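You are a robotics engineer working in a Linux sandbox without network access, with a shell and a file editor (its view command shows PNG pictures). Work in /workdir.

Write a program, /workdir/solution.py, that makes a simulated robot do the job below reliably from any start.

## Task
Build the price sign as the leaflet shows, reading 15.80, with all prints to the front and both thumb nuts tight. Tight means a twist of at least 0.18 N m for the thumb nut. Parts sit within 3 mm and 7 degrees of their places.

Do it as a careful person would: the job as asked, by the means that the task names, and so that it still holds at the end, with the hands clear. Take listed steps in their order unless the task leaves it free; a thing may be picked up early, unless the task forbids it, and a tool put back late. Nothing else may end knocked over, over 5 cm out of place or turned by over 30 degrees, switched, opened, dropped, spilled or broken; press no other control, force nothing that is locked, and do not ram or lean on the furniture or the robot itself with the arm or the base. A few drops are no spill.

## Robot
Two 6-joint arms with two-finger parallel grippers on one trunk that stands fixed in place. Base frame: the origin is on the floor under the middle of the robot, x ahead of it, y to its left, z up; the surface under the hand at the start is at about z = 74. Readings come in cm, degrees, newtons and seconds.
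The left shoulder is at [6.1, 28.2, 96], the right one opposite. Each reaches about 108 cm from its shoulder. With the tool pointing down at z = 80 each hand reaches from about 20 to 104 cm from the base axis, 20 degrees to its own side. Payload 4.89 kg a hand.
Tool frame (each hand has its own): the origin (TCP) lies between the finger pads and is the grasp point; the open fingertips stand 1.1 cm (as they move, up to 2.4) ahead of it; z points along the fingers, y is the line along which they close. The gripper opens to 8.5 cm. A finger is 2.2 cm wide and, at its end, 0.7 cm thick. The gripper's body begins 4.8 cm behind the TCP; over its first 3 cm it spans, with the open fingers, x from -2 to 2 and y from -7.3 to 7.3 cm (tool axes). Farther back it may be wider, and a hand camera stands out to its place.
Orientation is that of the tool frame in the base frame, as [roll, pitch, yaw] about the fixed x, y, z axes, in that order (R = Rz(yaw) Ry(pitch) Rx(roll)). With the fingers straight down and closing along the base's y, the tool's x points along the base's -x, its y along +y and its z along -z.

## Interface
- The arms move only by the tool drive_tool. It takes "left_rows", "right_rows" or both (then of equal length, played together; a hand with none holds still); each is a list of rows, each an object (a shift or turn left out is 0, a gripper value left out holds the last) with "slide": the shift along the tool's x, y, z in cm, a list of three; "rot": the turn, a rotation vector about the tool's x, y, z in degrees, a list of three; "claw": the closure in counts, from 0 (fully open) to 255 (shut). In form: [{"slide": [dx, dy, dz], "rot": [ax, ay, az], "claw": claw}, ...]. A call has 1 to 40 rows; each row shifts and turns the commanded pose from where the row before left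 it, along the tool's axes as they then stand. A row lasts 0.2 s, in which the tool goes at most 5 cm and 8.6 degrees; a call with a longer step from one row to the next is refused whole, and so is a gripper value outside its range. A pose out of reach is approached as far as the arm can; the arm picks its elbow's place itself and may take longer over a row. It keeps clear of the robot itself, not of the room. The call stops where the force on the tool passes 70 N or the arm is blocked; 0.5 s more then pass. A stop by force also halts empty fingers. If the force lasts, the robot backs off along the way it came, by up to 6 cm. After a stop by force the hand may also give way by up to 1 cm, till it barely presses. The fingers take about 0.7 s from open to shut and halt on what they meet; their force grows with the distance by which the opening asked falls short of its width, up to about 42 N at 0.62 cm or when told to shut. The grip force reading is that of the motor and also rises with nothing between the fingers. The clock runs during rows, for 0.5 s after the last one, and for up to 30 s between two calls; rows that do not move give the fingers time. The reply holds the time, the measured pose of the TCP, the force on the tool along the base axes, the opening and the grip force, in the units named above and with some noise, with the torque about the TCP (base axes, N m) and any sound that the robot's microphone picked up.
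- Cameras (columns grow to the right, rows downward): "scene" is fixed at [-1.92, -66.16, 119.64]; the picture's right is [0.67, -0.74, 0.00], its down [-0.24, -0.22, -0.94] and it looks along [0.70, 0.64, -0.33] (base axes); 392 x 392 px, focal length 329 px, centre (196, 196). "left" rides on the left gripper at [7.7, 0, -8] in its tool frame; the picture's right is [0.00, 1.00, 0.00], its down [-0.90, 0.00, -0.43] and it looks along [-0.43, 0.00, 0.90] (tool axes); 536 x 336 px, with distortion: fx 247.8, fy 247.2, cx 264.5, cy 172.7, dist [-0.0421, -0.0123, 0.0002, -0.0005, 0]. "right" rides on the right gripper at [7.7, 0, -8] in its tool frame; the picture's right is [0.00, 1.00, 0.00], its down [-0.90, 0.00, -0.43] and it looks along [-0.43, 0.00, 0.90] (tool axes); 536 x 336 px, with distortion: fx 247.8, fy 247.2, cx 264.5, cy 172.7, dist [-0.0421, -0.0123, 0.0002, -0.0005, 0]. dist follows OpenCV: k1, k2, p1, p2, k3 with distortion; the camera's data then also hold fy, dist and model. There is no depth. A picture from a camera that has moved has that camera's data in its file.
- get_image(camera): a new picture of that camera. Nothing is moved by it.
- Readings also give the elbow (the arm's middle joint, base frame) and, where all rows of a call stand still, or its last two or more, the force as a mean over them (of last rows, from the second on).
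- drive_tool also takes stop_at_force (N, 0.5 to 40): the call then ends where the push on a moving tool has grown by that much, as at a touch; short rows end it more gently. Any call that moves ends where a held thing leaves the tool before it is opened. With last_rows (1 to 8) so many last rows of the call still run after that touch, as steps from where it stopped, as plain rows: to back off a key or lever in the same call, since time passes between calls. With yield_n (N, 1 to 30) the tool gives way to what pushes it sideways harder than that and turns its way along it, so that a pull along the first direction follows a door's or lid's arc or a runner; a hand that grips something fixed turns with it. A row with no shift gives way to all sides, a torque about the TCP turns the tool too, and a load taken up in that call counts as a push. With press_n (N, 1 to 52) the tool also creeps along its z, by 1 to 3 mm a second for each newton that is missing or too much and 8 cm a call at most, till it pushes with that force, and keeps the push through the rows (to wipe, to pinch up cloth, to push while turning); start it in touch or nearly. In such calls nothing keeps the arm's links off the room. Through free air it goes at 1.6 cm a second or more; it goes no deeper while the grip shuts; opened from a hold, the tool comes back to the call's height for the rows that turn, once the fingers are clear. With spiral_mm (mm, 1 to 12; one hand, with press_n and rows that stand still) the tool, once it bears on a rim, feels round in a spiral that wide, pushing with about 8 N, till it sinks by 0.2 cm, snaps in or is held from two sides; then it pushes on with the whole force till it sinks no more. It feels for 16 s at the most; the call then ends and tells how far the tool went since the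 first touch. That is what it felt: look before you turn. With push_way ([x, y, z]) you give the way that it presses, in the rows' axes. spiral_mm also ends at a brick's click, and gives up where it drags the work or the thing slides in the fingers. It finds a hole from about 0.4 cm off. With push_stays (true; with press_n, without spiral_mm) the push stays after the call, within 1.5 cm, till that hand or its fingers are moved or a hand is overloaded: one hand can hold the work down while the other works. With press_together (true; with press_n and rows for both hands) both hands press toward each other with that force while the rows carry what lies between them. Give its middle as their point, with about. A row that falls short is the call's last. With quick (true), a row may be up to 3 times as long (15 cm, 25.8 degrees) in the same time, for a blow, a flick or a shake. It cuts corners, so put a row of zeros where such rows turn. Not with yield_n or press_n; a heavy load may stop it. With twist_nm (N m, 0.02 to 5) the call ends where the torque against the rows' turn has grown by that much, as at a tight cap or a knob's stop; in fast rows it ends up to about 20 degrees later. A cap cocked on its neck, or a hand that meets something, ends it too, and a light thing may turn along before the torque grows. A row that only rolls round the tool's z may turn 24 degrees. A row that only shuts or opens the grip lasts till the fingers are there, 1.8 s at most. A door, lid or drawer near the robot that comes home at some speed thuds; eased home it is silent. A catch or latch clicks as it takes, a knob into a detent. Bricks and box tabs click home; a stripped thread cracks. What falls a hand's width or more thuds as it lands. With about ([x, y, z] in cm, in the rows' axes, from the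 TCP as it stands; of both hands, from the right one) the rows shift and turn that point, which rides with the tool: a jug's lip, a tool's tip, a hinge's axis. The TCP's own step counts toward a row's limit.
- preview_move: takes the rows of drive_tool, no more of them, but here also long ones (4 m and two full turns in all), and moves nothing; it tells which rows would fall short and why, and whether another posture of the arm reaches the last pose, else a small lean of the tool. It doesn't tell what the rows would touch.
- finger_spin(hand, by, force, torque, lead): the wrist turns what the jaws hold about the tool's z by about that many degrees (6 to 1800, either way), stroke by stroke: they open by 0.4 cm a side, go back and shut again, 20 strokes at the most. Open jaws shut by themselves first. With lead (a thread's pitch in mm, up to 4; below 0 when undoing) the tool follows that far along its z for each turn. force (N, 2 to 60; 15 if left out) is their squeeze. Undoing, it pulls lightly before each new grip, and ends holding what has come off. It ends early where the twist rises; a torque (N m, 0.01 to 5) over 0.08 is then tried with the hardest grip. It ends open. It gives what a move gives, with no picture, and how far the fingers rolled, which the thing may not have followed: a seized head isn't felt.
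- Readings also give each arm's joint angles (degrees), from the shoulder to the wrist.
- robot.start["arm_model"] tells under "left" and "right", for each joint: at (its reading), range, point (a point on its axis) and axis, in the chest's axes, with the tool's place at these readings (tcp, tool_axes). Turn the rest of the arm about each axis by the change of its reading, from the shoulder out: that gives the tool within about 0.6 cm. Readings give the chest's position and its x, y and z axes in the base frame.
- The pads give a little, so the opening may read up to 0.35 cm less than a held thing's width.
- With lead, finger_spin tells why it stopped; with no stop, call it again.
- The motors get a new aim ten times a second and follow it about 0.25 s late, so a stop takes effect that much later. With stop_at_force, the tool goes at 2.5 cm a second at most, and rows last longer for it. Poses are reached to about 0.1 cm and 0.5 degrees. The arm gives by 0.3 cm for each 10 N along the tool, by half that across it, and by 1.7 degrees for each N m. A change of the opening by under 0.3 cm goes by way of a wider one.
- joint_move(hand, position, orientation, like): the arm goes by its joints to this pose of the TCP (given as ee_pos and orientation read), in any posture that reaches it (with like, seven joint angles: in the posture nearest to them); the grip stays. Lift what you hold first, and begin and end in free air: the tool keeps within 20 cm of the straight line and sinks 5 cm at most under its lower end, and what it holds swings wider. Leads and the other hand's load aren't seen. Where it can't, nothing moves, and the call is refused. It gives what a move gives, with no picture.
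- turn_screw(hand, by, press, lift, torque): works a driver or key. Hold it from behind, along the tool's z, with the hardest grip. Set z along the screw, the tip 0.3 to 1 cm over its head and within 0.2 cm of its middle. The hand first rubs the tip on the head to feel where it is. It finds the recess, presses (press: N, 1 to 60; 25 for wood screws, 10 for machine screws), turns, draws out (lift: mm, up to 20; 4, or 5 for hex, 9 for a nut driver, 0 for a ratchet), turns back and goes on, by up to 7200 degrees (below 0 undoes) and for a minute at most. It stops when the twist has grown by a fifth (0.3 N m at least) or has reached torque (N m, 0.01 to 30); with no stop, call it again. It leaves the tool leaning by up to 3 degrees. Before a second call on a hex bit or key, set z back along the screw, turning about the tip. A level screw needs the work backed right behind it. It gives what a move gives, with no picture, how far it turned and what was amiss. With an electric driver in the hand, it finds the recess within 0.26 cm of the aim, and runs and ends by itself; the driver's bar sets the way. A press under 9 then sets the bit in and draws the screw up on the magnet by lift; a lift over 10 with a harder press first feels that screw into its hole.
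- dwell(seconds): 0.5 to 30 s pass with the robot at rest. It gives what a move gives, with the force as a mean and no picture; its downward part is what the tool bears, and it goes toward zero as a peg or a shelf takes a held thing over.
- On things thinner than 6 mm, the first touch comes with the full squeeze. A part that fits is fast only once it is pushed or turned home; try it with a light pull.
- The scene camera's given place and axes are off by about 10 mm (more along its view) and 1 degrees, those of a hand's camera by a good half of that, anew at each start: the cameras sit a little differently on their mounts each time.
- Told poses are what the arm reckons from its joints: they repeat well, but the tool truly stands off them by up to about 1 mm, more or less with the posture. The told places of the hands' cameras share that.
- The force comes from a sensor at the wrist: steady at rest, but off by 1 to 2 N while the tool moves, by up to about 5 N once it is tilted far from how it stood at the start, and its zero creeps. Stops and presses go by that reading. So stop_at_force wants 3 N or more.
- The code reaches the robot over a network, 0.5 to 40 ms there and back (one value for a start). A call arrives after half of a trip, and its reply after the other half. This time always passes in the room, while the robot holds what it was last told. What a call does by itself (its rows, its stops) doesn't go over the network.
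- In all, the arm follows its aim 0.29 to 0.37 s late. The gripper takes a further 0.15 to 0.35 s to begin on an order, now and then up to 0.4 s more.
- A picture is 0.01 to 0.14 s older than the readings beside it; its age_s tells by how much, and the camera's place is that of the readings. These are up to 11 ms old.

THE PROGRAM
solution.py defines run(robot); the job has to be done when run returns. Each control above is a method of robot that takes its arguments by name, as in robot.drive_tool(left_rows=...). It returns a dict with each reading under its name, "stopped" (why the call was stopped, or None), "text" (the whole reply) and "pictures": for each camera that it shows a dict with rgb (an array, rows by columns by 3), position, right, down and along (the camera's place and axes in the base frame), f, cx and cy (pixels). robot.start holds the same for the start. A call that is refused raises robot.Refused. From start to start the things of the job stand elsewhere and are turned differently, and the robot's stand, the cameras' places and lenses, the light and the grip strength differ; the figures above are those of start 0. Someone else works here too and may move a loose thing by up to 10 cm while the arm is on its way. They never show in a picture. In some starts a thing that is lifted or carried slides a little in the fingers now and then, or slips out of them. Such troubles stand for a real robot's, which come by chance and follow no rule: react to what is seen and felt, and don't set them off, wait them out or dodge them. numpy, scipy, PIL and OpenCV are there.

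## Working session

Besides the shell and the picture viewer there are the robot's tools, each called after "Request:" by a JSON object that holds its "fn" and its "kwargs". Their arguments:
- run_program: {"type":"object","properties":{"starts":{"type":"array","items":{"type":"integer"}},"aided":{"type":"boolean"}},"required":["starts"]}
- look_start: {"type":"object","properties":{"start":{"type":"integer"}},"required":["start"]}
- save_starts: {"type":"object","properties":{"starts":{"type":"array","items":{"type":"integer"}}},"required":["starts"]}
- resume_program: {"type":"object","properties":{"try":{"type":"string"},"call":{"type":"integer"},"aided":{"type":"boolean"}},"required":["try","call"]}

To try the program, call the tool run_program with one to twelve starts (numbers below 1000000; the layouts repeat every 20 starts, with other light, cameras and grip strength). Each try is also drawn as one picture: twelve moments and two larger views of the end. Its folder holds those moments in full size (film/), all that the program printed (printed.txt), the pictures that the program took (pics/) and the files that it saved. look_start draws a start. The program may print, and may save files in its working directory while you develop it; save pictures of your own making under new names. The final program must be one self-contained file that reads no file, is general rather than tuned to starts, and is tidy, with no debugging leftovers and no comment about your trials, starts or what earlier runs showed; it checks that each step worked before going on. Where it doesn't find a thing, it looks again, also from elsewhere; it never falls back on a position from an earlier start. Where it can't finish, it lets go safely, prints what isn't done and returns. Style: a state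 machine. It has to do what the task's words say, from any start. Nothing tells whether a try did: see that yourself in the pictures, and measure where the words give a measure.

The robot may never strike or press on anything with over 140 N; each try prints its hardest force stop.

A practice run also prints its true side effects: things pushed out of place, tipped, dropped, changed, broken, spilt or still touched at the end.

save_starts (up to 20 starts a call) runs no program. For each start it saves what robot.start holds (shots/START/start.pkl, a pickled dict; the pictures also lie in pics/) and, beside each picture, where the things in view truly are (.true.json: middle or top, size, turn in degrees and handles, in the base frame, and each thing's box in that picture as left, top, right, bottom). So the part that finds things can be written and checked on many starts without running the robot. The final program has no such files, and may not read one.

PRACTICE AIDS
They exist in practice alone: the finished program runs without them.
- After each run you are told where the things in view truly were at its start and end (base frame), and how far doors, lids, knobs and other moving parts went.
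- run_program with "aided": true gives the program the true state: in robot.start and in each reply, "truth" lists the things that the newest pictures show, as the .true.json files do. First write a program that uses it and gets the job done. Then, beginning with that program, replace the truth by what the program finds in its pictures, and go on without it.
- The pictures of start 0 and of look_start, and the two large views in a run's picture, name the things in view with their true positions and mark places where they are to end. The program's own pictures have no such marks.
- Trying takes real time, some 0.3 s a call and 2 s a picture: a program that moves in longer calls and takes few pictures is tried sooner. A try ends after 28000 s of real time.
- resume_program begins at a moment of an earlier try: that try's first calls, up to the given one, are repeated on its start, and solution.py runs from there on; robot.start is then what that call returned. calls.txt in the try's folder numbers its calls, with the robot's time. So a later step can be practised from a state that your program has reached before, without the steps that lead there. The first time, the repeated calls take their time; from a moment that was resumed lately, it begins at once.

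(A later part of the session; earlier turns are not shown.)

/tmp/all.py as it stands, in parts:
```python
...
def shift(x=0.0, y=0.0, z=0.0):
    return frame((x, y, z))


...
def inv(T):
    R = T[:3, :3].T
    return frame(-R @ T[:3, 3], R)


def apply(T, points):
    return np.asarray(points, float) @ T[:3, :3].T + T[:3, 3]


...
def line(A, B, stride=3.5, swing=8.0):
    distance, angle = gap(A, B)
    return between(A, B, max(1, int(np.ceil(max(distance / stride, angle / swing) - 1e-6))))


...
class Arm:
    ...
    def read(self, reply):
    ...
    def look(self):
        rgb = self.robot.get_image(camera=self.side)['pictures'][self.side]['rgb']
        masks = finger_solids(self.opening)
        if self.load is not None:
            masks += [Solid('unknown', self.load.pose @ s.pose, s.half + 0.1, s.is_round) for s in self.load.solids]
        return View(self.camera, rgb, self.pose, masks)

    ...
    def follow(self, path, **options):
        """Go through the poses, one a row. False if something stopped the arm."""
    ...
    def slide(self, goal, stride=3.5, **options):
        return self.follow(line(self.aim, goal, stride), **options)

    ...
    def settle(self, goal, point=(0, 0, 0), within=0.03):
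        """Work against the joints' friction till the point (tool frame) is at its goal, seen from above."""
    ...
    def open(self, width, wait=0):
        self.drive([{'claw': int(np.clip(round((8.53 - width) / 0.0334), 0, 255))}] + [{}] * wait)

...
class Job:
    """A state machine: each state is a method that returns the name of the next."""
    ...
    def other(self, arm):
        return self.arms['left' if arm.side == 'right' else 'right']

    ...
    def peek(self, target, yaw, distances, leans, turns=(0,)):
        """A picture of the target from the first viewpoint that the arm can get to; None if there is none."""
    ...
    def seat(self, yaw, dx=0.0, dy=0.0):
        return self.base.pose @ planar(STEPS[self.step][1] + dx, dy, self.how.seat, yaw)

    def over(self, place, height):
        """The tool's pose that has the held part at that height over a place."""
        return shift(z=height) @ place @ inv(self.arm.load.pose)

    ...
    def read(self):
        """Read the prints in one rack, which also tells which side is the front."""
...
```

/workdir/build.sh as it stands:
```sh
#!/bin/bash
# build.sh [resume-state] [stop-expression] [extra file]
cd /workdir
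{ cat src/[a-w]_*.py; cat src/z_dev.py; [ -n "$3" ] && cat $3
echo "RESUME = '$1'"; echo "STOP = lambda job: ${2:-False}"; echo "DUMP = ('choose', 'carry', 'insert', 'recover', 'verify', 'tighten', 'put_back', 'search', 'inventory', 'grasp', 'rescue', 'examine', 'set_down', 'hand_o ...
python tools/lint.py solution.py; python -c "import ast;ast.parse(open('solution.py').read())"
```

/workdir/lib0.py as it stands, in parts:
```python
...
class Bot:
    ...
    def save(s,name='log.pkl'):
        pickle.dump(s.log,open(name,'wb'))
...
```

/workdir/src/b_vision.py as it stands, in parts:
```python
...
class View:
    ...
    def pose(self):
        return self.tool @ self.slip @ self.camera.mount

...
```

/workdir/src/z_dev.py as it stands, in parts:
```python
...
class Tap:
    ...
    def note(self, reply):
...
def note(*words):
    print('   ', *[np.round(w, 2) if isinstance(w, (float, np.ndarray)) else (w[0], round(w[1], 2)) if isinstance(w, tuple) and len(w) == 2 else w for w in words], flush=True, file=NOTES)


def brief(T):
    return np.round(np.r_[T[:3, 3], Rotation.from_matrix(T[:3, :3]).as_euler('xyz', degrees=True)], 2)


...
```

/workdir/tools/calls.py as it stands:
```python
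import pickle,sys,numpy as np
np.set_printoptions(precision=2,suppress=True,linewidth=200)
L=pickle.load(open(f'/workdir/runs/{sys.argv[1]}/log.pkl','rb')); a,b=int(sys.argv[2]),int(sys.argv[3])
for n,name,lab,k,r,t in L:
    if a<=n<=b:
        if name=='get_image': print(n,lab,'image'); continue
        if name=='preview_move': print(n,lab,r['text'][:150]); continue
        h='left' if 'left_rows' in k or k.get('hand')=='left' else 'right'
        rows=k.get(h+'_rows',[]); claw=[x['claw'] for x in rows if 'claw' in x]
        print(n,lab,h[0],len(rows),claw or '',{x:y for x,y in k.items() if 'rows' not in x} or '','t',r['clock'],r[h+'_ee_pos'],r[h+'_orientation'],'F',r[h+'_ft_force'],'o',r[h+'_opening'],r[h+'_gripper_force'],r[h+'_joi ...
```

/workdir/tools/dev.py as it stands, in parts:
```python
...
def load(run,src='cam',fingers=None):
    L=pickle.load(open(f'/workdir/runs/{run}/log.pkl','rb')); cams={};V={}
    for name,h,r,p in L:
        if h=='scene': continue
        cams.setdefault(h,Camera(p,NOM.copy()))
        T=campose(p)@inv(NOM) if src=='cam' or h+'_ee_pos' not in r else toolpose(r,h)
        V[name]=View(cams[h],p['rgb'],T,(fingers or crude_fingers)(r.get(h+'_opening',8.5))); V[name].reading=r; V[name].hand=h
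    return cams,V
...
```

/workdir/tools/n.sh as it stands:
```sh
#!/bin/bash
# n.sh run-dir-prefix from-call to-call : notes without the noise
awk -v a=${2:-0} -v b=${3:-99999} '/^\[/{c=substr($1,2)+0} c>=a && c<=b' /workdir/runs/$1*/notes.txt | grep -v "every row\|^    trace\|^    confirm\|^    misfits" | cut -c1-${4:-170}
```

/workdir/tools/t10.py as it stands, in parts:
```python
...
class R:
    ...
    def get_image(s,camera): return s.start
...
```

```bash
cd /workdir && for r in runs/028_* runs/025_* runs/023_*; do echo -n "$(basename $r): "; awk '/insert bar/{f=1;next} /^\[/{f=0} f&&/stopped/{print}' $r/notes.txt | tr -s ' ' | head -3 | cut -c1-110; echo; done | grep -v '^$'; ls runs/028_start143/pics | sed -n '70,90p' | tr '\n' ' '; python tools/calls.py 028_start143 320 336
```

```text
028_start140:  stopped None [-0.2 0.3 -0.4] [-0.06 -0.02 0. ] [-0.02 -0.06 0.18 -0.2 0. 0.2 ]
028_start141:  stopped None [ 0.5 -0.5 -1.2] [0.08 0.09 0.02] [ 0.01 0.06 0.15 0.1 0.1 -0.19]
028_start142:  stopped None [0.7 4.3 4.4] [-0.57 0.03 0.03] [-0.1 -0.03 0.4 0. -0.6 0.23]
 stopped None [ 0. -1.9 4.3] [ 0.44 -0.05 -0.05] [ 0.02 -0.03 0.46 0.1 -1.1 0.08]
 stopped None [1.2 3.2 4.4] [-0.46 0.13 0. ] [-0.06 -0.02 0.46 -0.1 -0.8 0.07]
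028_start143:  stopped None [ 0.6 -2.1 4. ] [0.55 0.1 0.04] [ 0.06 0.09 0.39 -0. 0.9 -0.06]
 stopped None [-0.3 -3.8 4.5] [0.45 0.02 0.05] [ 0.05 0.06 0.42 0.3 0.8 -0.06]
 stopped None [-0.3 1.8 5.6] [-0.44 0.04 -0.04] [ 0.02 -0.06 0.5 -0. 0.6 -0.06]
028_start144:  stopped None [-0.2 1. 0.2] [-0.15 -0.03 0.02] [-0.03 0.08 0.2 0.3 0.1 -0.05]
028_start145:  stopped None [-0.2 -0.8 -0.2] [ 0.11 -0.02 0.01] [ 0.02 0.03 0.22 0. 0. -0.07]
028_start146:  stopped None [-0.4 -0.5 -0.2] [ 0.07 -0.09 0.05] [ 0.03 -0.01 0.24 0. 0.2 -0.18]
028_start147:  stopped None [-0.6 -0.1 -0.5] [ 0.01 -0.07 0.02] [ 0. -0.03 0.2 0. 0.2 -0.04]
028_start148:  stopped stopped in row 10 (r [-0.1 0.3 1. ] [ 0.04 0.02 -0.01] [-0.06 0.07 0.42 -0. -0.1 -0.01]
028_start149:  stopped None [ 0.7 -1. -0.4] [0.14 0.06 0. ] [ 0.01 -0.05 0.2 0.1 0.1 -0.15]
028_start150:  stopped None [-0.9 0.3 -0.2] [-0.05 -0.13 0.01] [ 0.04 -0.01 0.2 0.1 -0.1 -0.04]
028_start151:  stopped None [ 0. 0.2 -0.3] [-0.04 0.03 0.01] [0.02 0.02 0.22 0. 0.1 0.27]
025_start120:  stopped stopped in row 39 (r [-1.4 0.8 1.1] [-0.25 -0.24 0.03] [ 0.03 -0.03 1.75 -0.1 -0.6 -0.12]
 stopped stopped in row 39 (l [ 1.1 -1.4 2.1] [-0.04 0.17 -0.03] [-0.08 -0.04 1.88 0.2 0.3 -0.28]
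 stopped stopped in row 40 (l [ 1. -1.5 2.4] [ 0.2 0.17 -0.04] [ 0.03 0.07 1.78 -0.1 -0.2 0.13]
025_start121:  stopped stopped in row 8 (ri [-0.2 -0.8 0.3] [-0.02 0. -0.01] [-0.03 -0.07 8.83 -0.1 0.1 -0.02]
 stopped stopped in row 8 (ri [-1. -0.3 0. ] [-0.06 -0.13 0.01] [-0.04 -0.01 8.78 -0.1 0.1 -0.02]
 stopped stopped in row 9 (ri [-0.4 -0.7 0.3] [-0.02 -0.03 0. ] [-0.01 -0.03 8.8 -0.1 0.1 -0.02]
025_start122: 
025_start123: 
025_start124: 
025_start125:  stopped stopped in row 11 (r [-0.5 0.9 -0.9] [-0.1 -0.03 0.03] [-0. 0.1 8.78 0.1 -0.2 0.25]
 stopped stopped in row 10 (r [ 0. 0.5 -0.7] [-0.05 -0.01 0.02] [-0.04 0.1 8.78 0.1 -0.2 -0.25]
 stopped stopped in row 9 (ri [-0.6 0.9 -0.1] [-0.07 -0.05 0.04] [ 0.03 0. 8.79 0.1 -0.2 0.35]
023_start54:  stopped stopped in row 17 (r [ 0.4 -0.4 0. ] [0.1 0.08 0.02] [-0.04 -0.01 -0.04 0.1 0.1 -0.09]
023_start55:  stopped stopped in row 16 (l [0.7 0.9 0.3] [-0.01 0.14 -0.01] [ 0.04 0.05 0.08 0.2 -0.1 0.33]
023_start56:  stopped stopped in row 18 (r [-0.3 -0.4 0.2] [ 0.19 -0.01 0.04] [-0.01 0.04 -0.03 0. 0.1 -0.01]
023_start57:  stopped stopped in row 20 (r [ 3.7 -0.2 1.5] [-0.04 0.21 0.04] [-0.15 -0.05 -0.3 0.1 -0.2 0.11]
023_start60:  stopped stopped in row 16 (l [0.9 0.4 1.7] [-0.11 0.11 0.05] [ 0.04 0.05 0.04 -0.1 -0.1 -0.21]
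023_start61:  stopped stopped in row 17 (r [-0.4 0.4 0.3] [-0.13 -0.01 0.01] [-0.06 0.07 -0.02 -0.3 0. 0.03]
023_start62:  stopped stopped in row 17 (r [ 0.1 -0.4 0.4] [ 0.03 0.01 -0.05] [-0.03 -0. -0.05 0.2 -0.2 0.05]
023_start63: 
023_start64: 
023_start65:  stopped stopped in row 17 (r [0.2 0.1 1.2] [0.08 0.06 0.02] [-0.03 -0.03 0.01 0.1 -0.1 -0.27]
023_start66:  stopped stopped in row 16 (l [-0.4 -0.6 1.2] [ 0.22 -0.01 0.02] [ 0.05 0.01 0.04 0.1 0.1 -0.07]
023_start67:  stopped stopped in row 16 (l [0.6 0. 1. ] [0.12 0.08 0.01] [-0.01 0.03 0.02 -0.1 0.6 0.09]
141_left.png 145_left.json 145_left.png 149_left.json 149_left.png 152_left.json 152_left.png 156_left.json 156_left.png 165_left.json 165_left.png 168_left.json 168_left.png 172_left.json 172_left.png 177_left.json 177_left.png 180_left.json 180_left.png 183_left.json 183_left.png 320 carry bar r 11   t 462.7 [52.62, 0.29, 100.21] [-179.8, -0.3, -91.2] F [0.7, -0.7, -1.7] o 1.8 33.5  
321 carry bar image
322 carry bar r 4   t 464.2 [59.66, 0.13, 100.32] [-179.8, -0.3, -91.2] F [0.8, -0.1, -1.1] o 1.8 33.7  
323 insert bar r 2  {'stop_at_force': 8} t 465.5 [59.66, 0.12, 98.58] [-179.7, -0.3, -91.2] F [0.8, 0.0, -0.9] o 1.8 33.5  
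324 insert bar r 1   t 466.3 [59.71, 0.21, 98.58] [179.9, 0.4, -91.2] F [1.3, 0.1, -1.4] o 1.8 33.5  
325 insert bar r 1   t 467.1 [59.82, 0.19, 98.54] [179.8, -0.1, -91.2] F [1.4, 1.0, -2.1] o 1.8 34.1  
326 insert bar r 1   t 467.9 [59.7, 0.14, 98.62] [179.8, -0.1, -91.2] F [0.4, -0.2, -1.7] o 1.8 33.9  
327 insert bar r 1   t 468.7 [59.7, 0.23, 98.59] [179.8, -0.1, -91.2] F [1.2, 0.1, -2.0] o 1.8 33.9  
328 insert bar r 40  {'stop_at_force': 6.0} t 477.4 [59.73, 0.22, 94.54] [179.8, -0.1, -91.2] F [1.3, 0.4, -0.2] o 1.8 33.8  
329 insert bar r 40  {'stop_at_force': 6.0} t 486.0 [59.75, 0.19, 90.6] [180.0, 0.0, -91.2] F [1.2, 0.1, -1.3] o 1.8 33.8  
330 insert bar r 40  {'stop_at_force': 6.0} t 494.6 [59.83, 0.17, 86.77] [180.0, 0.9, -91.2] F [0.8, -0.6, 4.1] o 1.8 33.6  
331 insert bar r 10  {'stop_at_force': 6.0} t 497.2 [59.83, 0.08, 85.77] [180.0, 0.9, -91.2] F [0.6, -2.1, 4.0] o 1.8 34.0  
332 insert bar image
333 insert bar r 5 [191]  t 499.6 [59.82, 0.05, 85.73] [-179.9, 1.0, -91.3] F [0.5, -0.2, -0.6] o 2.08 0.0  
334 insert bar r 1 [160]  t 500.9 [59.82, 0.05, 85.74] [-179.9, 1.0, -91.3] F [0.9, 0.0, -1.0] o 3.2 0.0  
335 insert bar r 3  {'stop_at_force': 30} t 503.0 [59.74, 0.14, 89.32] [-179.7, -0.3, -91.3] F [1.4, -0.4, -0.6] o 3.2 0.1  
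336 verify bar image
```

```bash
cd /workdir && grep -n -A14 "insert bar" runs/025_start120/notes.txt | cut -c1-170 | head -40; ls runs/028_start143/state_insert*; cat x1.py | head -30; sed -n 325,336p runs/028_start143/calls.txt | cut -c1-150
```

```text
429:[636] 1329s insert bar
430-    stopped stopped in row 39 (r [-1.4  0.8  1.1] [-0.25 -0.24  0.03] [ 0.03 -0.03  1.75 -0.1  -0.6  -0.12]
431:    EVENT 642 insert bar inserted: post  err -0.12 0.10 0.00 yaw -90.5 tilt 2 [75.6, 94.1] open 1.81
432:    EVENT 642 insert bar inserted: post  err -0.50 0.10 0.00 yaw -0.5 tilt 2 [75.6, 94.1] open 1.81
433:    EVENT 642 insert bar inserted: bar held err 0.16 0.03 0.15 yaw -0.4 tilt 10 [82.4, 88.4] open 1.81
434-[645] 1363s verify bar
435-    EVENT 648 verify bar verify: bar  err 0.19 -0.00 1.90 yaw -0.5 tilt 10 [82.4, 88.4] open 3.18
436-    verify 0.62 [ 0.   -0.05  1.06  1.41  4.62  0.35] [-0.78  0.63] err 0.19 -0.00 1.90 yaw -0.5 tilt 10
437-    VERIFY FAILED
438-    SETBACK verify the bar does not sit right
439-[648] 1367s withdraw bar
440-[650] 1372s choose bar
441-[650] 1372s recover bar
442-    trace [0.9  0.87] [0.7  0.68]
443-    trace [0.9  0.51 0.9 ] [0.66 0.6  0.66]
444-    trace [0.9  0.53 0.9 ] [0.66 0.56 0.66]
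445-    trace [0.45 0.37] [ 0.33 -0.16]
446-    trace [0.39 0.44 0.38] [ 0.32 -0.16  0.32]
447-    trace [0.38 0.33 0.39] [ 0.34 -0.05  0.34]
--
486:[704] 1475s insert bar
487-    stopped stopped in row 39 (l [ 1.1 -1.4  2.1] [-0.04  0.17 -0.03] [-0.08 -0.04  1.88  0.2   0.3  -0.28]
488:    EVENT 710 insert bar inserted: post  err -0.15 0.11 0.00 yaw -90.6 tilt 2 [75.6, 94.1] open 1.81
489:    EVENT 710 insert bar inserted: post  err -0.36 0.11 0.00 yaw -0.6 tilt 2 [75.6, 94.1] open 1.81
490:    EVENT 710 insert bar inserted: bar held err -0.08 0.05 0.21 yaw -0.3 tilt 11 [82.4, 88.7] open 1.81
491-[713] 1508s verify bar
492-    EVENT 716 verify bar verify: bar  err -0.16 0.01 2.10 yaw -0.6 tilt 11 [82.4, 88.7] open 3.18
493-    verify 0.58 [ 0.14 -0.11  1.07  5.66  1.48 -1.6 ] [-0.67  0.69] err -0.16 0.01 2.10 yaw -0.6 tilt 11
494-    VERIFY FAILED
495-    SETBACK verify the bar does not sit right
496-[716] 1512s withdraw bar
497-[718] 1517s choose bar
498-[718] 1517s recover bar
499-    trace [0.51 0.41] [0.25 0.06]
500-    trace [0.64 0.39 0.65] [0.12 0.07 0.13]
501-    trace [0.67 0.43 0.67] [0.12 0.09 0.12]
502-    trace [0.63 0.32] [ 0.   -0.12]
503-    trace [0.61 0.21 0.65] [ 0.   -0.13  0.  ]
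504-    trace [0.65 0.2  0.65] [ 0.   -0.14  0.  ]
--
runs/028_start143/state_insert_112.pkl
runs/028_start143/state_insert_143.pkl
runs/028_start143/state_insert_170.pkl
runs/028_start143/state_insert_199.pkl
runs/028_start143/state_insert_228.pkl
runs/028_start143/state_insert_263.pkl
runs/028_start143/state_insert_293.pkl
runs/028_start143/state_insert_322.pkl
runs/028_start143/state_insert_362.pkl
runs/028_start143/state_insert_397.pkl
runs/028_start143/state_insert_433.pkl
runs/028_start143/state_insert_470.pkl
runs/028_start143/state_insert_505.pkl
runs/028_start143/state_insert_537.pkl
runs/028_start143/state_insert_569.pkl
runs/028_start143/state_insert_604.pkl
runs/028_start143/state_insert_643.pkl
runs/028_start143/state_insert_83.pkl
def release(self):
    part, arm = self.part, self.arm
    arm.look(); print(self.robot.seen['thumb nut'])
    arm.shut(); arm.rest(); note(arm.opening, arm.force, arm.torque, brief(arm.pose))
    for limit in (0.1, 0.15, 0.2, 0.25, 0.3, 0.35, 0.4, 0.45, 0.5, 0.6):
        arm.open(3.6); arm.shut()
        t0 = arm.torque[2]; y0 = heading(arm.pose)
        arm.follow(between(arm.aim, arm.aim @ turn('z', 40), 40), twist_nm=limit); t=[t0, arm.torque[2]]; st = arm.stopped; tx = [x for x in arm.text.split('\n') if not x.startswith(('left','right','chest','clock','stopped'))]
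        arm.rest(); t.append(arm.torque[2])
        arm.look()
        note(limit, np.array(t), 'rolled', round(y0 - heading(arm.pose), 1), self.truth(part)[1], self.truth(self.parts['post a'])[1], self.truth(self.base)[1], str(st)[:40], tx)
    arm.open(4)
    arm.look(); note(self.truth(part), self.truth(self.parts['post a']))
    return 'end'
Job.release = release
325 467.1 s drive_tool
326 467.9 s drive_tool
327 468.7 s drive_tool
328 477.4 s drive_tool
329 486.0 s drive_tool
330 494.6 s drive_tool
331 497.2 s drive_tool
332 497.2 s get_image
333 499.6 s drive_tool
334 500.9 s drive_tool
335 503.0 s drive_tool
336 503.0 s get_image
```

```bash
cd /workdir && python - <<'E'
from PIL import Image
ims=[Image.open(f'runs/028_start143/pics/{n}.png') for n in __import__('subprocess').getoutput("ls runs/028_start143/pics | grep png | sed 's/.png//' | awk -F_ '$1>=321 && $1<=345'").split()]
print(len(ims))
W=Image.new('RGB',(536*3,336*2*1))
for k,i in enumerate(ims[:6]): W.paste(i,((k%3)*536,(k//3)*336))
W.save('v/a.png')
E
ls runs/028_start143/pics | grep png | awk -F_ '$1>=321 && $1<=345'
```

```text
6
323_right.png
329_right.png
332_right.png
337_right.png
341_right.png
344_right.png
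```

View /workdir/v/a.png

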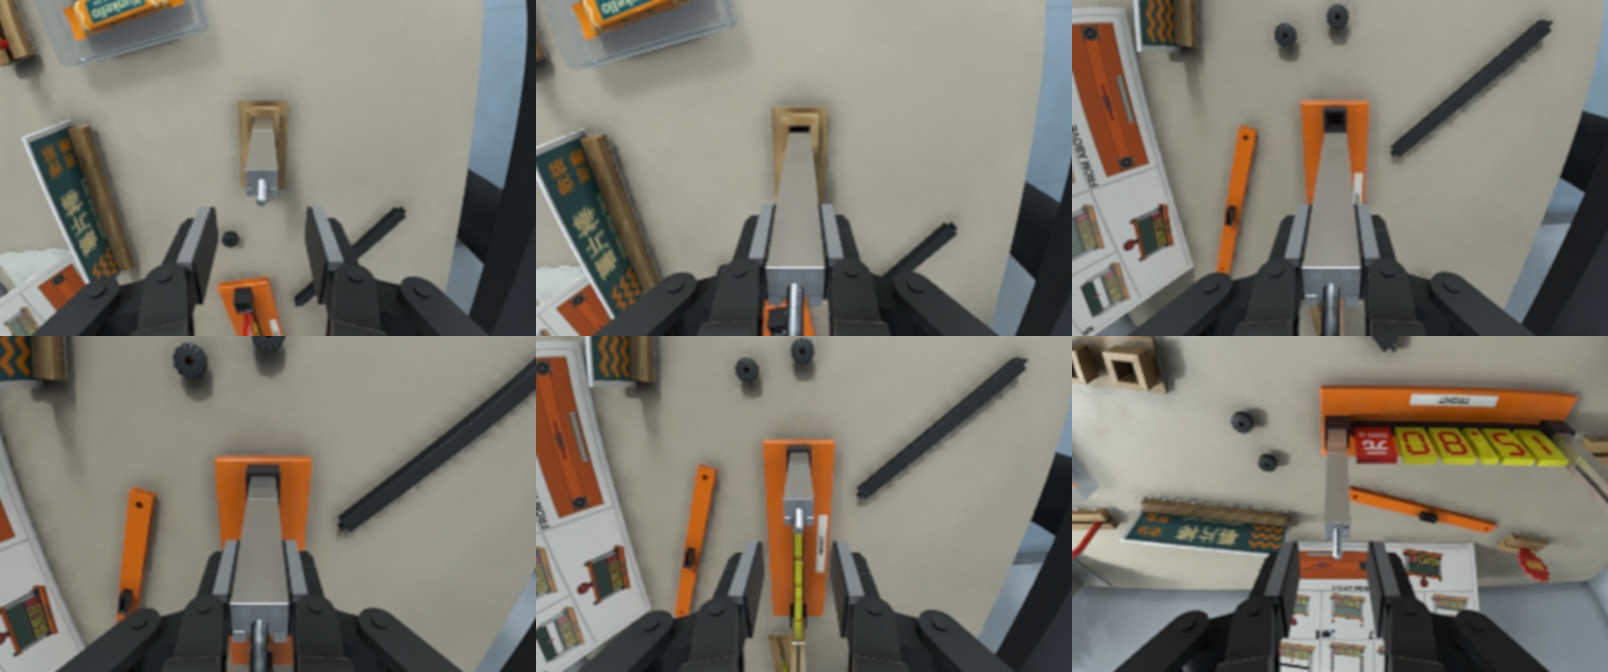

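```bash
cd /workdir && cat > x2.py <<'E'

def insert(self):
    arm = self.arm
    place = self.seat(self.grip.seat_yaw)
    start = self.over(place, 13.2)
    arm.slide(start, 1.0, stop_at_force=8); arm.settle(start, arm.load.pose[:3, 3], 0.05)
    def show():
        self.robot.get_image(camera='scene')
        s = self.robot.seen
        note(brief(inv(place) @ arm.pose @ arm.load.pose), arm.force, arm.torque, [(t['centre'], t['tilt'], t['yaw']) for t in s.get('grooved post', [])], [(t['centre'], t['tilt'], t['foot_top_z']) for t in s.get('middle bar', [])])
    show()
    for d in [2] * 4 + [0.5] * 4 + [0.25] * 12:
        arm.follow(line(arm.aim, shift(z=-d) @ arm.aim, 0.1) + [shift(z=-d) @ arm.aim] * 3)
        show()
    arm.look()
    left = self.other(arm)
    self.arm = left
    for yaw in (0, 25):
        self.peek(apply(place, (0, 0, 0)), yaw, (30, 36, 40), (-45, -35, -22), (0, 20, -20))
    return 'end'
Job.insert = insert
E
./build.sh 028_start143/state_insert_322.pkl False x2.py > /dev/null
```

```text
(no output)
```

Request:
{"fn": "resume_program", "kwargs": {"try": "028_start143", "call": 322, "aided": true}}

```text
start 143: the program ran to its end; ended at 526 s after 53 calls; force stops 0; side effects: ps bar is still touched; picture: runs/029_start143/film.png
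truly, at the start (base frame, cm): sign base middle [59.7, 0.3, 76.2], turned -91.0 degrees; number one tile middle [45.1, 28.6, 78.3], turned -91.0 degrees; number five tile middle [63.3, 24.3, 78.3], turned -85.0 degrees; decimal point tile middle [45.0, 22.0, 78.3], turned -91.0 degrees; number eight tile middle [61.7, 44.0, 78.3], turned -85.0 degrees; number zero tile middle [45.3, 35.2, 78.3], turned -91.0 degrees; unit tile middle [62.3, 37.5, 78.3], turned -85.0 degrees; grooved post middle [51.5, -34.4, 84.0], turned -102.0 degrees; grooved post middle [50.1, -41.3, 84.0], turned 78.0 degrees; middle bar middle [42.0, -15.7, 74.7], turned 43.0 degrees; name board middle [76.2, -34.2, 78.4], turned -101.0 degrees; top rail middle [76.4, 2.2, 75.3], turned 70.0 degrees; offer star middle [86.8, 24.9, 79.2], turned -105.0 degrees; thumb nut middle [58.8, -24.6, 74.8], turned -100.0 degrees; thumb nut middle [65.0, -22.8, 74.8], turned -45.0 degrees; number six tile middle [45.5, 41.8, 78.3], turned -91.0 degrees
truly, at the end (base frame, cm): sign base middle [59.7, 0.3, 76.2], turned -91.0 degrees; number one tile middle [59.9, 10.3, 79.2], turned -91.0 degrees; number five tile middle [59.8, 6.1, 79.1], turned -92.0 degrees; decimal point tile middle [59.7, 2.9, 79.1], turned -91.0 degrees; number eight tile middle [59.7, -0.3, 79.1], turned -91.0 degrees; number zero tile middle [59.6, -4.4, 79.1], turned -91.0 degrees; unit tile middle [59.5, -8.9, 79.1], turned -91.0 degrees; grooved post middle [60.0, 13.9, 84.8], turned -91.0 degrees; grooved post middle [59.4, -13.1, 84.8], turned 89.0 degrees; middle bar middle [59.8, 0.1, 84.2], turned 89.0 degrees; name board middle [76.2, -34.2, 78.4], turned -101.0 degrees; top rail middle [76.4, 2.2, 75.3], turned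 70.0 degrees; offer star middle [86.8, 24.9, 79.2], turned -105.0 degrees; thumb nut middle [58.8, -24.6, 74.8], turned -100.0 degrees; thumb nut middle [65.0, -22.8, 74.8], turned -45.0 degrees; number three tile middle [62.8, 30.9, 78.3], turned -85.0 degrees
Not done; still to be fitted: bar, board, rail, nut, nut, star
step 8 calls 375 pictures 24 real 67 own 0 clock 526.2
```

```bash
cd /workdir && cat runs/029_start143/notes.txt | tr -s ' ' | cut -c1-220; ls runs/029_start143/pics | grep png | tail -4
```

```text
[322] 464s insert bar
 [ 0. 0.06 13.22 -0.2 -0.1 -0.06] [ 0.7 0. -1.8] [0. 0.1 0.04] [([60.0, 13.6, 84.8], 0, -91.0), ([59.4, -13.0, 84.8], 0, 89.0)] [([59.8, 0.2, 96.7], 0, [95.9, 97.5])]
 [ 0. 0.01 11.18 -0.2 -0.1 -0.06] [ 1. 0.3 -1.2] [-0.05 0.14 0.03] [([60.0, 13.6, 84.8], 0, -91.0), ([59.4, -13.0, 84.8], 0, 89.0)] [([59.7, 0.2, 94.7], 0, [93.9, 95.5])]
 [-0.02 0.01 9.22 -0.2 -0.1 -0.06] [ 0.7 -0.2 -1. ] [0.02 0.09 0.01] [([60.0, 13.6, 84.8], 0, -91.0), ([59.4, -13.0, 84.8], 0, 89.0)] [([59.7, 0.2, 92.7], 0, [91.9, 93.5])]
 [ 0.04 0.07 7.34 -0. -1. -0.06] [0.7 0.7 2.8] [-0.56 0.16 0. ] [([60.0, 13.6, 84.8], 0, -91.0), ([59.4, -13.0, 84.8], 0, 89.0)] [([59.8, 0.1, 90.9], 7, [88.7, 93.1])]
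 [ 0.08 0.04 5.39 0.1 -1. -0.06] [1.1 0.1 3.6] [-0.54 0.13 0.04] [([60.0, 13.6, 84.8], 0, -91.0), ([59.4, -12.9, 84.8], 1, 89.0)] [([59.7, 0.1, 89.0], 16, [84.9, 93.1])]
 [ 0. -0. 4.69 0. -0.1 -0.06] [ 0.5 -0.1 -0.8] [0.02 0.08 0.02] [([60.0, 13.6, 84.8], 0, -91.0), ([59.4, -13.0, 84.8], 0, 89.0)] [([59.7, 0.2, 88.3], 16, [84.2, 92.4])]
 [-0.02 0.03 4.2 0. -0.1 -0.06] [ 1.5 0.4 -1.6] [-0.04 0.21 0.03] [([60.0, 13.6, 84.8], 0, -91.0), ([59.4, -13.0, 84.8], 0, 89.0)] [([59.7, 0.2, 87.8], 16, [83.7, 91.9])]
 [-0.02 0.04 3.7 0. -0.1 -0.06] [ 1.2 0.8 -1.1] [-0.11 0.15 0.02] [([60.0, 13.6, 84.8], 0, -91.0), ([59.4, -13.0, 84.8], 0, 89.0)] [([59.7, 0.2, 87.3], 16, [83.2, 91.4])]
 [-0.04 0.01 3.21 0. -0.1 -0.06] [ 0.5 -0.2 -0.7] [0.04 0.06 0.05] [([60.0, 13.6, 84.8], 0, -91.0), ([59.4, -13.0, 84.8], 0, 89.0)] [([59.7, 0.2, 86.8], 16, [82.7, 91.0])]
 [-0.02 0.01 3.02 0. 0. -0.06] [ 0.6 0.4 -1.4] [-0.04 0.09 0.03] [([60.0, 13.6, 84.8], 0, -91.0), ([59.4, -13.0, 84.8], 0, 89.0)] [([59.7, 0.2, 86.6], 16, [82.5, 90.7])]
 [-0.02 0.02 2.84 -0. 0.6 -0.06] [0.9 0.3 2.1] [0.41 0.13 0.02] [([60.0, 13.6, 84.8], 0, -91.0), ([59.4, -13.0, 84.8], 0, 89.0)] [([59.7, 0.2, 86.4], 15, [82.4, 90.4])]
 [-0.05 0.02 2.67 0. 0.8 -0.06] [1.2 0.1 2.8] [0.45 0.16 0.04] [([60.0, 13.6, 84.8], 0, -91.0), ([59.4, -13.0, 84.8], 0, 89.0)] [([59.7, 0.2, 86.3], 14, [82.4, 90.1])]
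 [-0.06 0.04 2.44 0. 0.8 -0.06] [0.4 0.3 3.6] [0.42 0.07 0.05] [([60.0, 13.6, 84.8], 0, -91.0), ([59.4, -13.0, 84.8], 0, 89.0)] [([59.7, 0.2, 86.0], 13, [82.4, 89.6])]
 [ 0.01 0.06 2.23 0. 0.8 -0.06] [ 1.4 -0.1 2.7] [0.49 0.22 0.05] [([60.0, 13.6, 84.8], 0, -91.0), ([59.4, -13.0, 84.8], 0, 89.0)] [([59.7, 0.2, 85.8], 12, [82.5, 89.2])]
 [-0.03 0.09 1.95 0. 0.8 -0.06] [0.5 0.2 2.4] [0.41 0.11 0.04] [([60.1, 13.7, 84.8], 1, -91.0), ([59.4, -13.0, 84.8], 0, 89.0)] [([59.8, 0.2, 85.6], 11, [82.5, 88.8])]
 [ 0. 0.05 1.77 0.1 0.8 -0.06] [1. 0.2 2.7] [0.45 0.14 0.05] [([60.0, 13.7, 84.8], 1, -91.0), ([59.4, -13.0, 84.8], 0, 89.0)] [([59.8, 0.1, 85.4], 10, [82.5, 88.4])]
 [ 0.02 0.06 1.49 0.1 0.8 -0.06] [ 0.9 -0.1 2.7] [0.51 0.13 0.05] [([60.0, 13.8, 84.8], 1, -91.0), ([59.4, -13.0, 84.8], 0, 89.0)] [([59.8, 0.1, 85.2], 9, [82.5, 87.8])]
 [-0.03 0.04 1.29 0.1 0.8 -0.16] [ 0.8 -0.1 3.5] [0.42 0.09 0.03] [([60.0, 13.9, 84.8], 2, -91.0), ([59.4, -13.0, 84.8], 0, 89.0)] [([59.7, 0.2, 85.0], 8, [82.5, 87.5])]
 [-0. 0.08 1.05 -0. 0.7 -0.06] [ 0.9 -0.4 3.2] [0.38 0.15 0.05] [([60.0, 13.9, 84.8], 2, -91.0), ([59.4, -13.0, 84.8], 0, 89.0)] [([59.8, 0.2, 84.8], 7, [82.5, 87.0])]
 [-0.01 0.09 0.78 -0. 0.8 -0.06] [ 0.9 -0.9 3.1] [0.49 0.16 0.04] [([60.0, 13.9, 84.8], 2, -91.0), ([59.4, -13.1, 84.8], 0, 89.0)] [([59.8, 0.1, 84.5], 6, [82.5, 86.5])]
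 [ 0.01 0.08 0.49 0.1 0.8 -0.16] [ 0.7 -1.8 2.7] [0.53 0.07 0. ] [([60.0, 13.9, 84.8], 2, -91.0), ([59.4, -13.1, 84.8], 1, 89.0)] [([59.8, 0.1, 84.2], 4, [82.5, 85.9])]
410_scene.png
411_right.png
414_left.png
417_left.png
```

```bash
cd /workdir && cat > tools/t44.py <<'E'
__name__='x'; exec(open('/workdir/tools/dev.py').read())
np.set_printoptions(precision=3,suppress=True,linewidth=200)
for run in sorted(glob.glob('/workdir/runs/028_*')):
    log=pickle.load(open(run+'/log.pkl','rb'))
    for side in('left','right'):
        D=[]; prev=None
        for c,name,label,k,r,_ in log:
            if name!='drive_tool': continue
            ok=label.startswith('insert') and f'{side}_rows' in k and not r['stopped'] and 'claw' not in k[f'{side}_rows'][0] and len(k[f'{side}_rows'])==1
            cur=np.r_[r[f'{side}_ft_force'],r[f'{side}_torque']] if ok and abs(abs(r[f'{side}_orientation'][0])-180)<2 and abs(r[f'{side}_orientation'][1])<2 else None
            if cur is not None and prev is not None: D.append(cur-prev)
            prev=cur
        D=np.array(D)
        if len(D)>5:
            a=-(D[:,1]@D[:,3])/(D[:,1]@D[:,1]); b=(D[:,0]@D[:,4])/(D[:,0]@D[:,0])
            print(run[-3:],side,len(D),'lever',round(a,3),round(b,3),'std',D.std(0)/1.41,'rest',np.array([np.std(D[:,3]+.145*D[:,1]),np.std(D[:,4]-.145*D[:,0])])/1.41)
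E
python tools/t44.py; tools/n.sh 028_start145 270 345 150; tools/n.sh 028_start140 0 999 150 | grep -B8 -A8 SETBACK
```

```text
140 right 10 lever 0.164 0.147 std [0.266 0.183 0.188 0.031 0.04  0.007] rest [0.007 0.007]
141 left 9 lever 0.134 0.138 std [0.154 0.168 0.254 0.024 0.022 0.008] rest [0.008 0.006]
142 left 17 lever 0.133 0.137 std [0.422 0.201 0.416 0.029 0.059 0.009] rest [0.012 0.012]
143 left 19 lever 0.138 0.132 std [0.156 0.082 0.156 0.014 0.022 0.008] rest [0.009 0.009]
143 right 8 lever 0.151 0.13 std [0.389 0.409 0.43  0.063 0.052 0.009] rest [0.01  0.013]
144 left 23 lever 0.148 0.145 std [0.196 0.213 0.266 0.033 0.03  0.004] rest [0.008 0.008]
145 left 18 lever 0.153 0.133 std [0.249 0.26  0.234 0.041 0.034 0.01 ] rest [0.011 0.009]
145 right 9 lever 0.14 0.13 std [0.186 0.166 0.241 0.025 0.026 0.007] rest [0.006 0.009]
146 left 7 lever 0.147 0.132 std [0.337 0.276 0.224 0.045 0.046 0.003] rest [0.007 0.006]
146 right 6 lever 0.127 0.143 std [0.361 0.134 0.177 0.017 0.051 0.005] rest [0.003 0.003]
147 left 12 lever 0.148 0.127 std [0.219 0.27  0.253 0.042 0.03  0.01 ] rest [0.01  0.012]
148 left 10 lever 0.161 0.142 std [0.309 0.286 0.188 0.046 0.045 0.005] rest [0.008 0.008]
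149 left 8 lever 0.13 0.147 std [0.249 0.298 0.488 0.041 0.036 0.006] rest [0.012 0.007]
149 right 23 lever 0.142 0.14 std [0.299 0.331 0.326 0.049 0.049 0.004] rest [0.011 0.019]
150 left 12 lever 0.148 0.147 std [0.113 0.135 0.214 0.023 0.018 0.008] rest [0.011 0.008]
150 right 12 lever 0.172 0.149 std [0.268 0.154 0.221 0.03  0.042 0.007] rest [0.014 0.013]
151 left 6 lever 0.125 0.133 std [0.269 0.121 0.204 0.016 0.037 0.009] rest [0.003 0.011]
151 right 7 lever 0.174 0.131 std [0.272 0.209 0.227 0.037 0.035 0.004] rest [0.008 0.006]
[274] 441s recover 0
    leads [48.44 35.63 78.43  0.57]
[282] 450s examine 0
    merit 3 0.72
    orient [0.   0.   0.27 0.83]
    TRACED 292 0 at [48.6 35.6 78.4] tilt 2 True err [-0.07  0.06 -0.08] tilt 0
[292] 462s approach 0
    above 0.28 0.77
    SETBACK approach the 0 is not where it was
[296] 471s withdraw 0
[298] 477s choose 0
[298] 477s recover 0
    leads [48.37 35.63 78.6   0.49]
[306] 485s examine 0
    merit 3 0.71
    orient [0.86 0.38 0.   0.  ]
    TRACED 316 0 at [48.6 35.7 78.3] tilt 1 True err [-0.13  0.01 -0.02] tilt 0
[316] 498s approach 0
    above 0.27 0.71
    SETBACK approach the 0 is not where it was
[320] 504s withdraw 0
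[322] 509s choose 0
[322] 509s recover 0
    leads [48.37 35.59 78.64  0.56]
[330] 519s examine 0
    merit 3 0.73
    orient [0.86 0.29 0.   0.  ]
    TRACED 340 0 at [48.6 35.7 78.3] tilt 0 True err [-0.1   0.01 -0.03] tilt 0
[340] 532s approach 0
    above 0.33 0.82
    SETBACK approach the 0 is not where it was
[344] 541s withdraw 0
[365] 588s verify board
    verify 0.98 [ 0.    0.02  0.01  0.19 -0.08  0.03] [-0.03 -0.01] err 0.08 0.05 0.00 yaw -0.3 tilt 0
[369] 591s choose 
[371] 596s find rail
    found left 0.61 err 0.00 0.07 0.00 yaw -0.3 tilt 0
[374] 602s approach rail
    above ('left', 0, 0, 0) 0.22 0.61 0.96 err 0.05 0.01 -0.03 yaw -0.3 tilt 0
[378] 607s grasp rail
    SETBACK grasp the left arm was stopped: stopped in row 5 (left hand): the force on the tool changed by as much as was asked; the commanded pose no
[381] 614s withdraw rail
[383] 619s choose rail
[383] 619s find rail
    found left 0.06 err 7.67 1.80 0.00 yaw -1.8 tilt 0
    SETBACK find the rail is not where it was
[386] 623s search rail
    search rail True [(np.float64(1.05), array([ 83.38,  -2.79, -88.38])), (np.float64(0.36), array([ 83.44,  -4.43, -88.39])), (np.float64(0.42), arr
[392] 628s choose rail
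[394] 632s find rail
    found right 0.9 err 0.00 0.08 0.00 yaw -0.6 tilt 0
[397] 639s approach rail
    above ('right', 180, 0, 0) 1.32 0.9 0.96 err -0.00 0.06 -0.04 yaw -0.5 tilt 0
[401] 644s grasp rail
```

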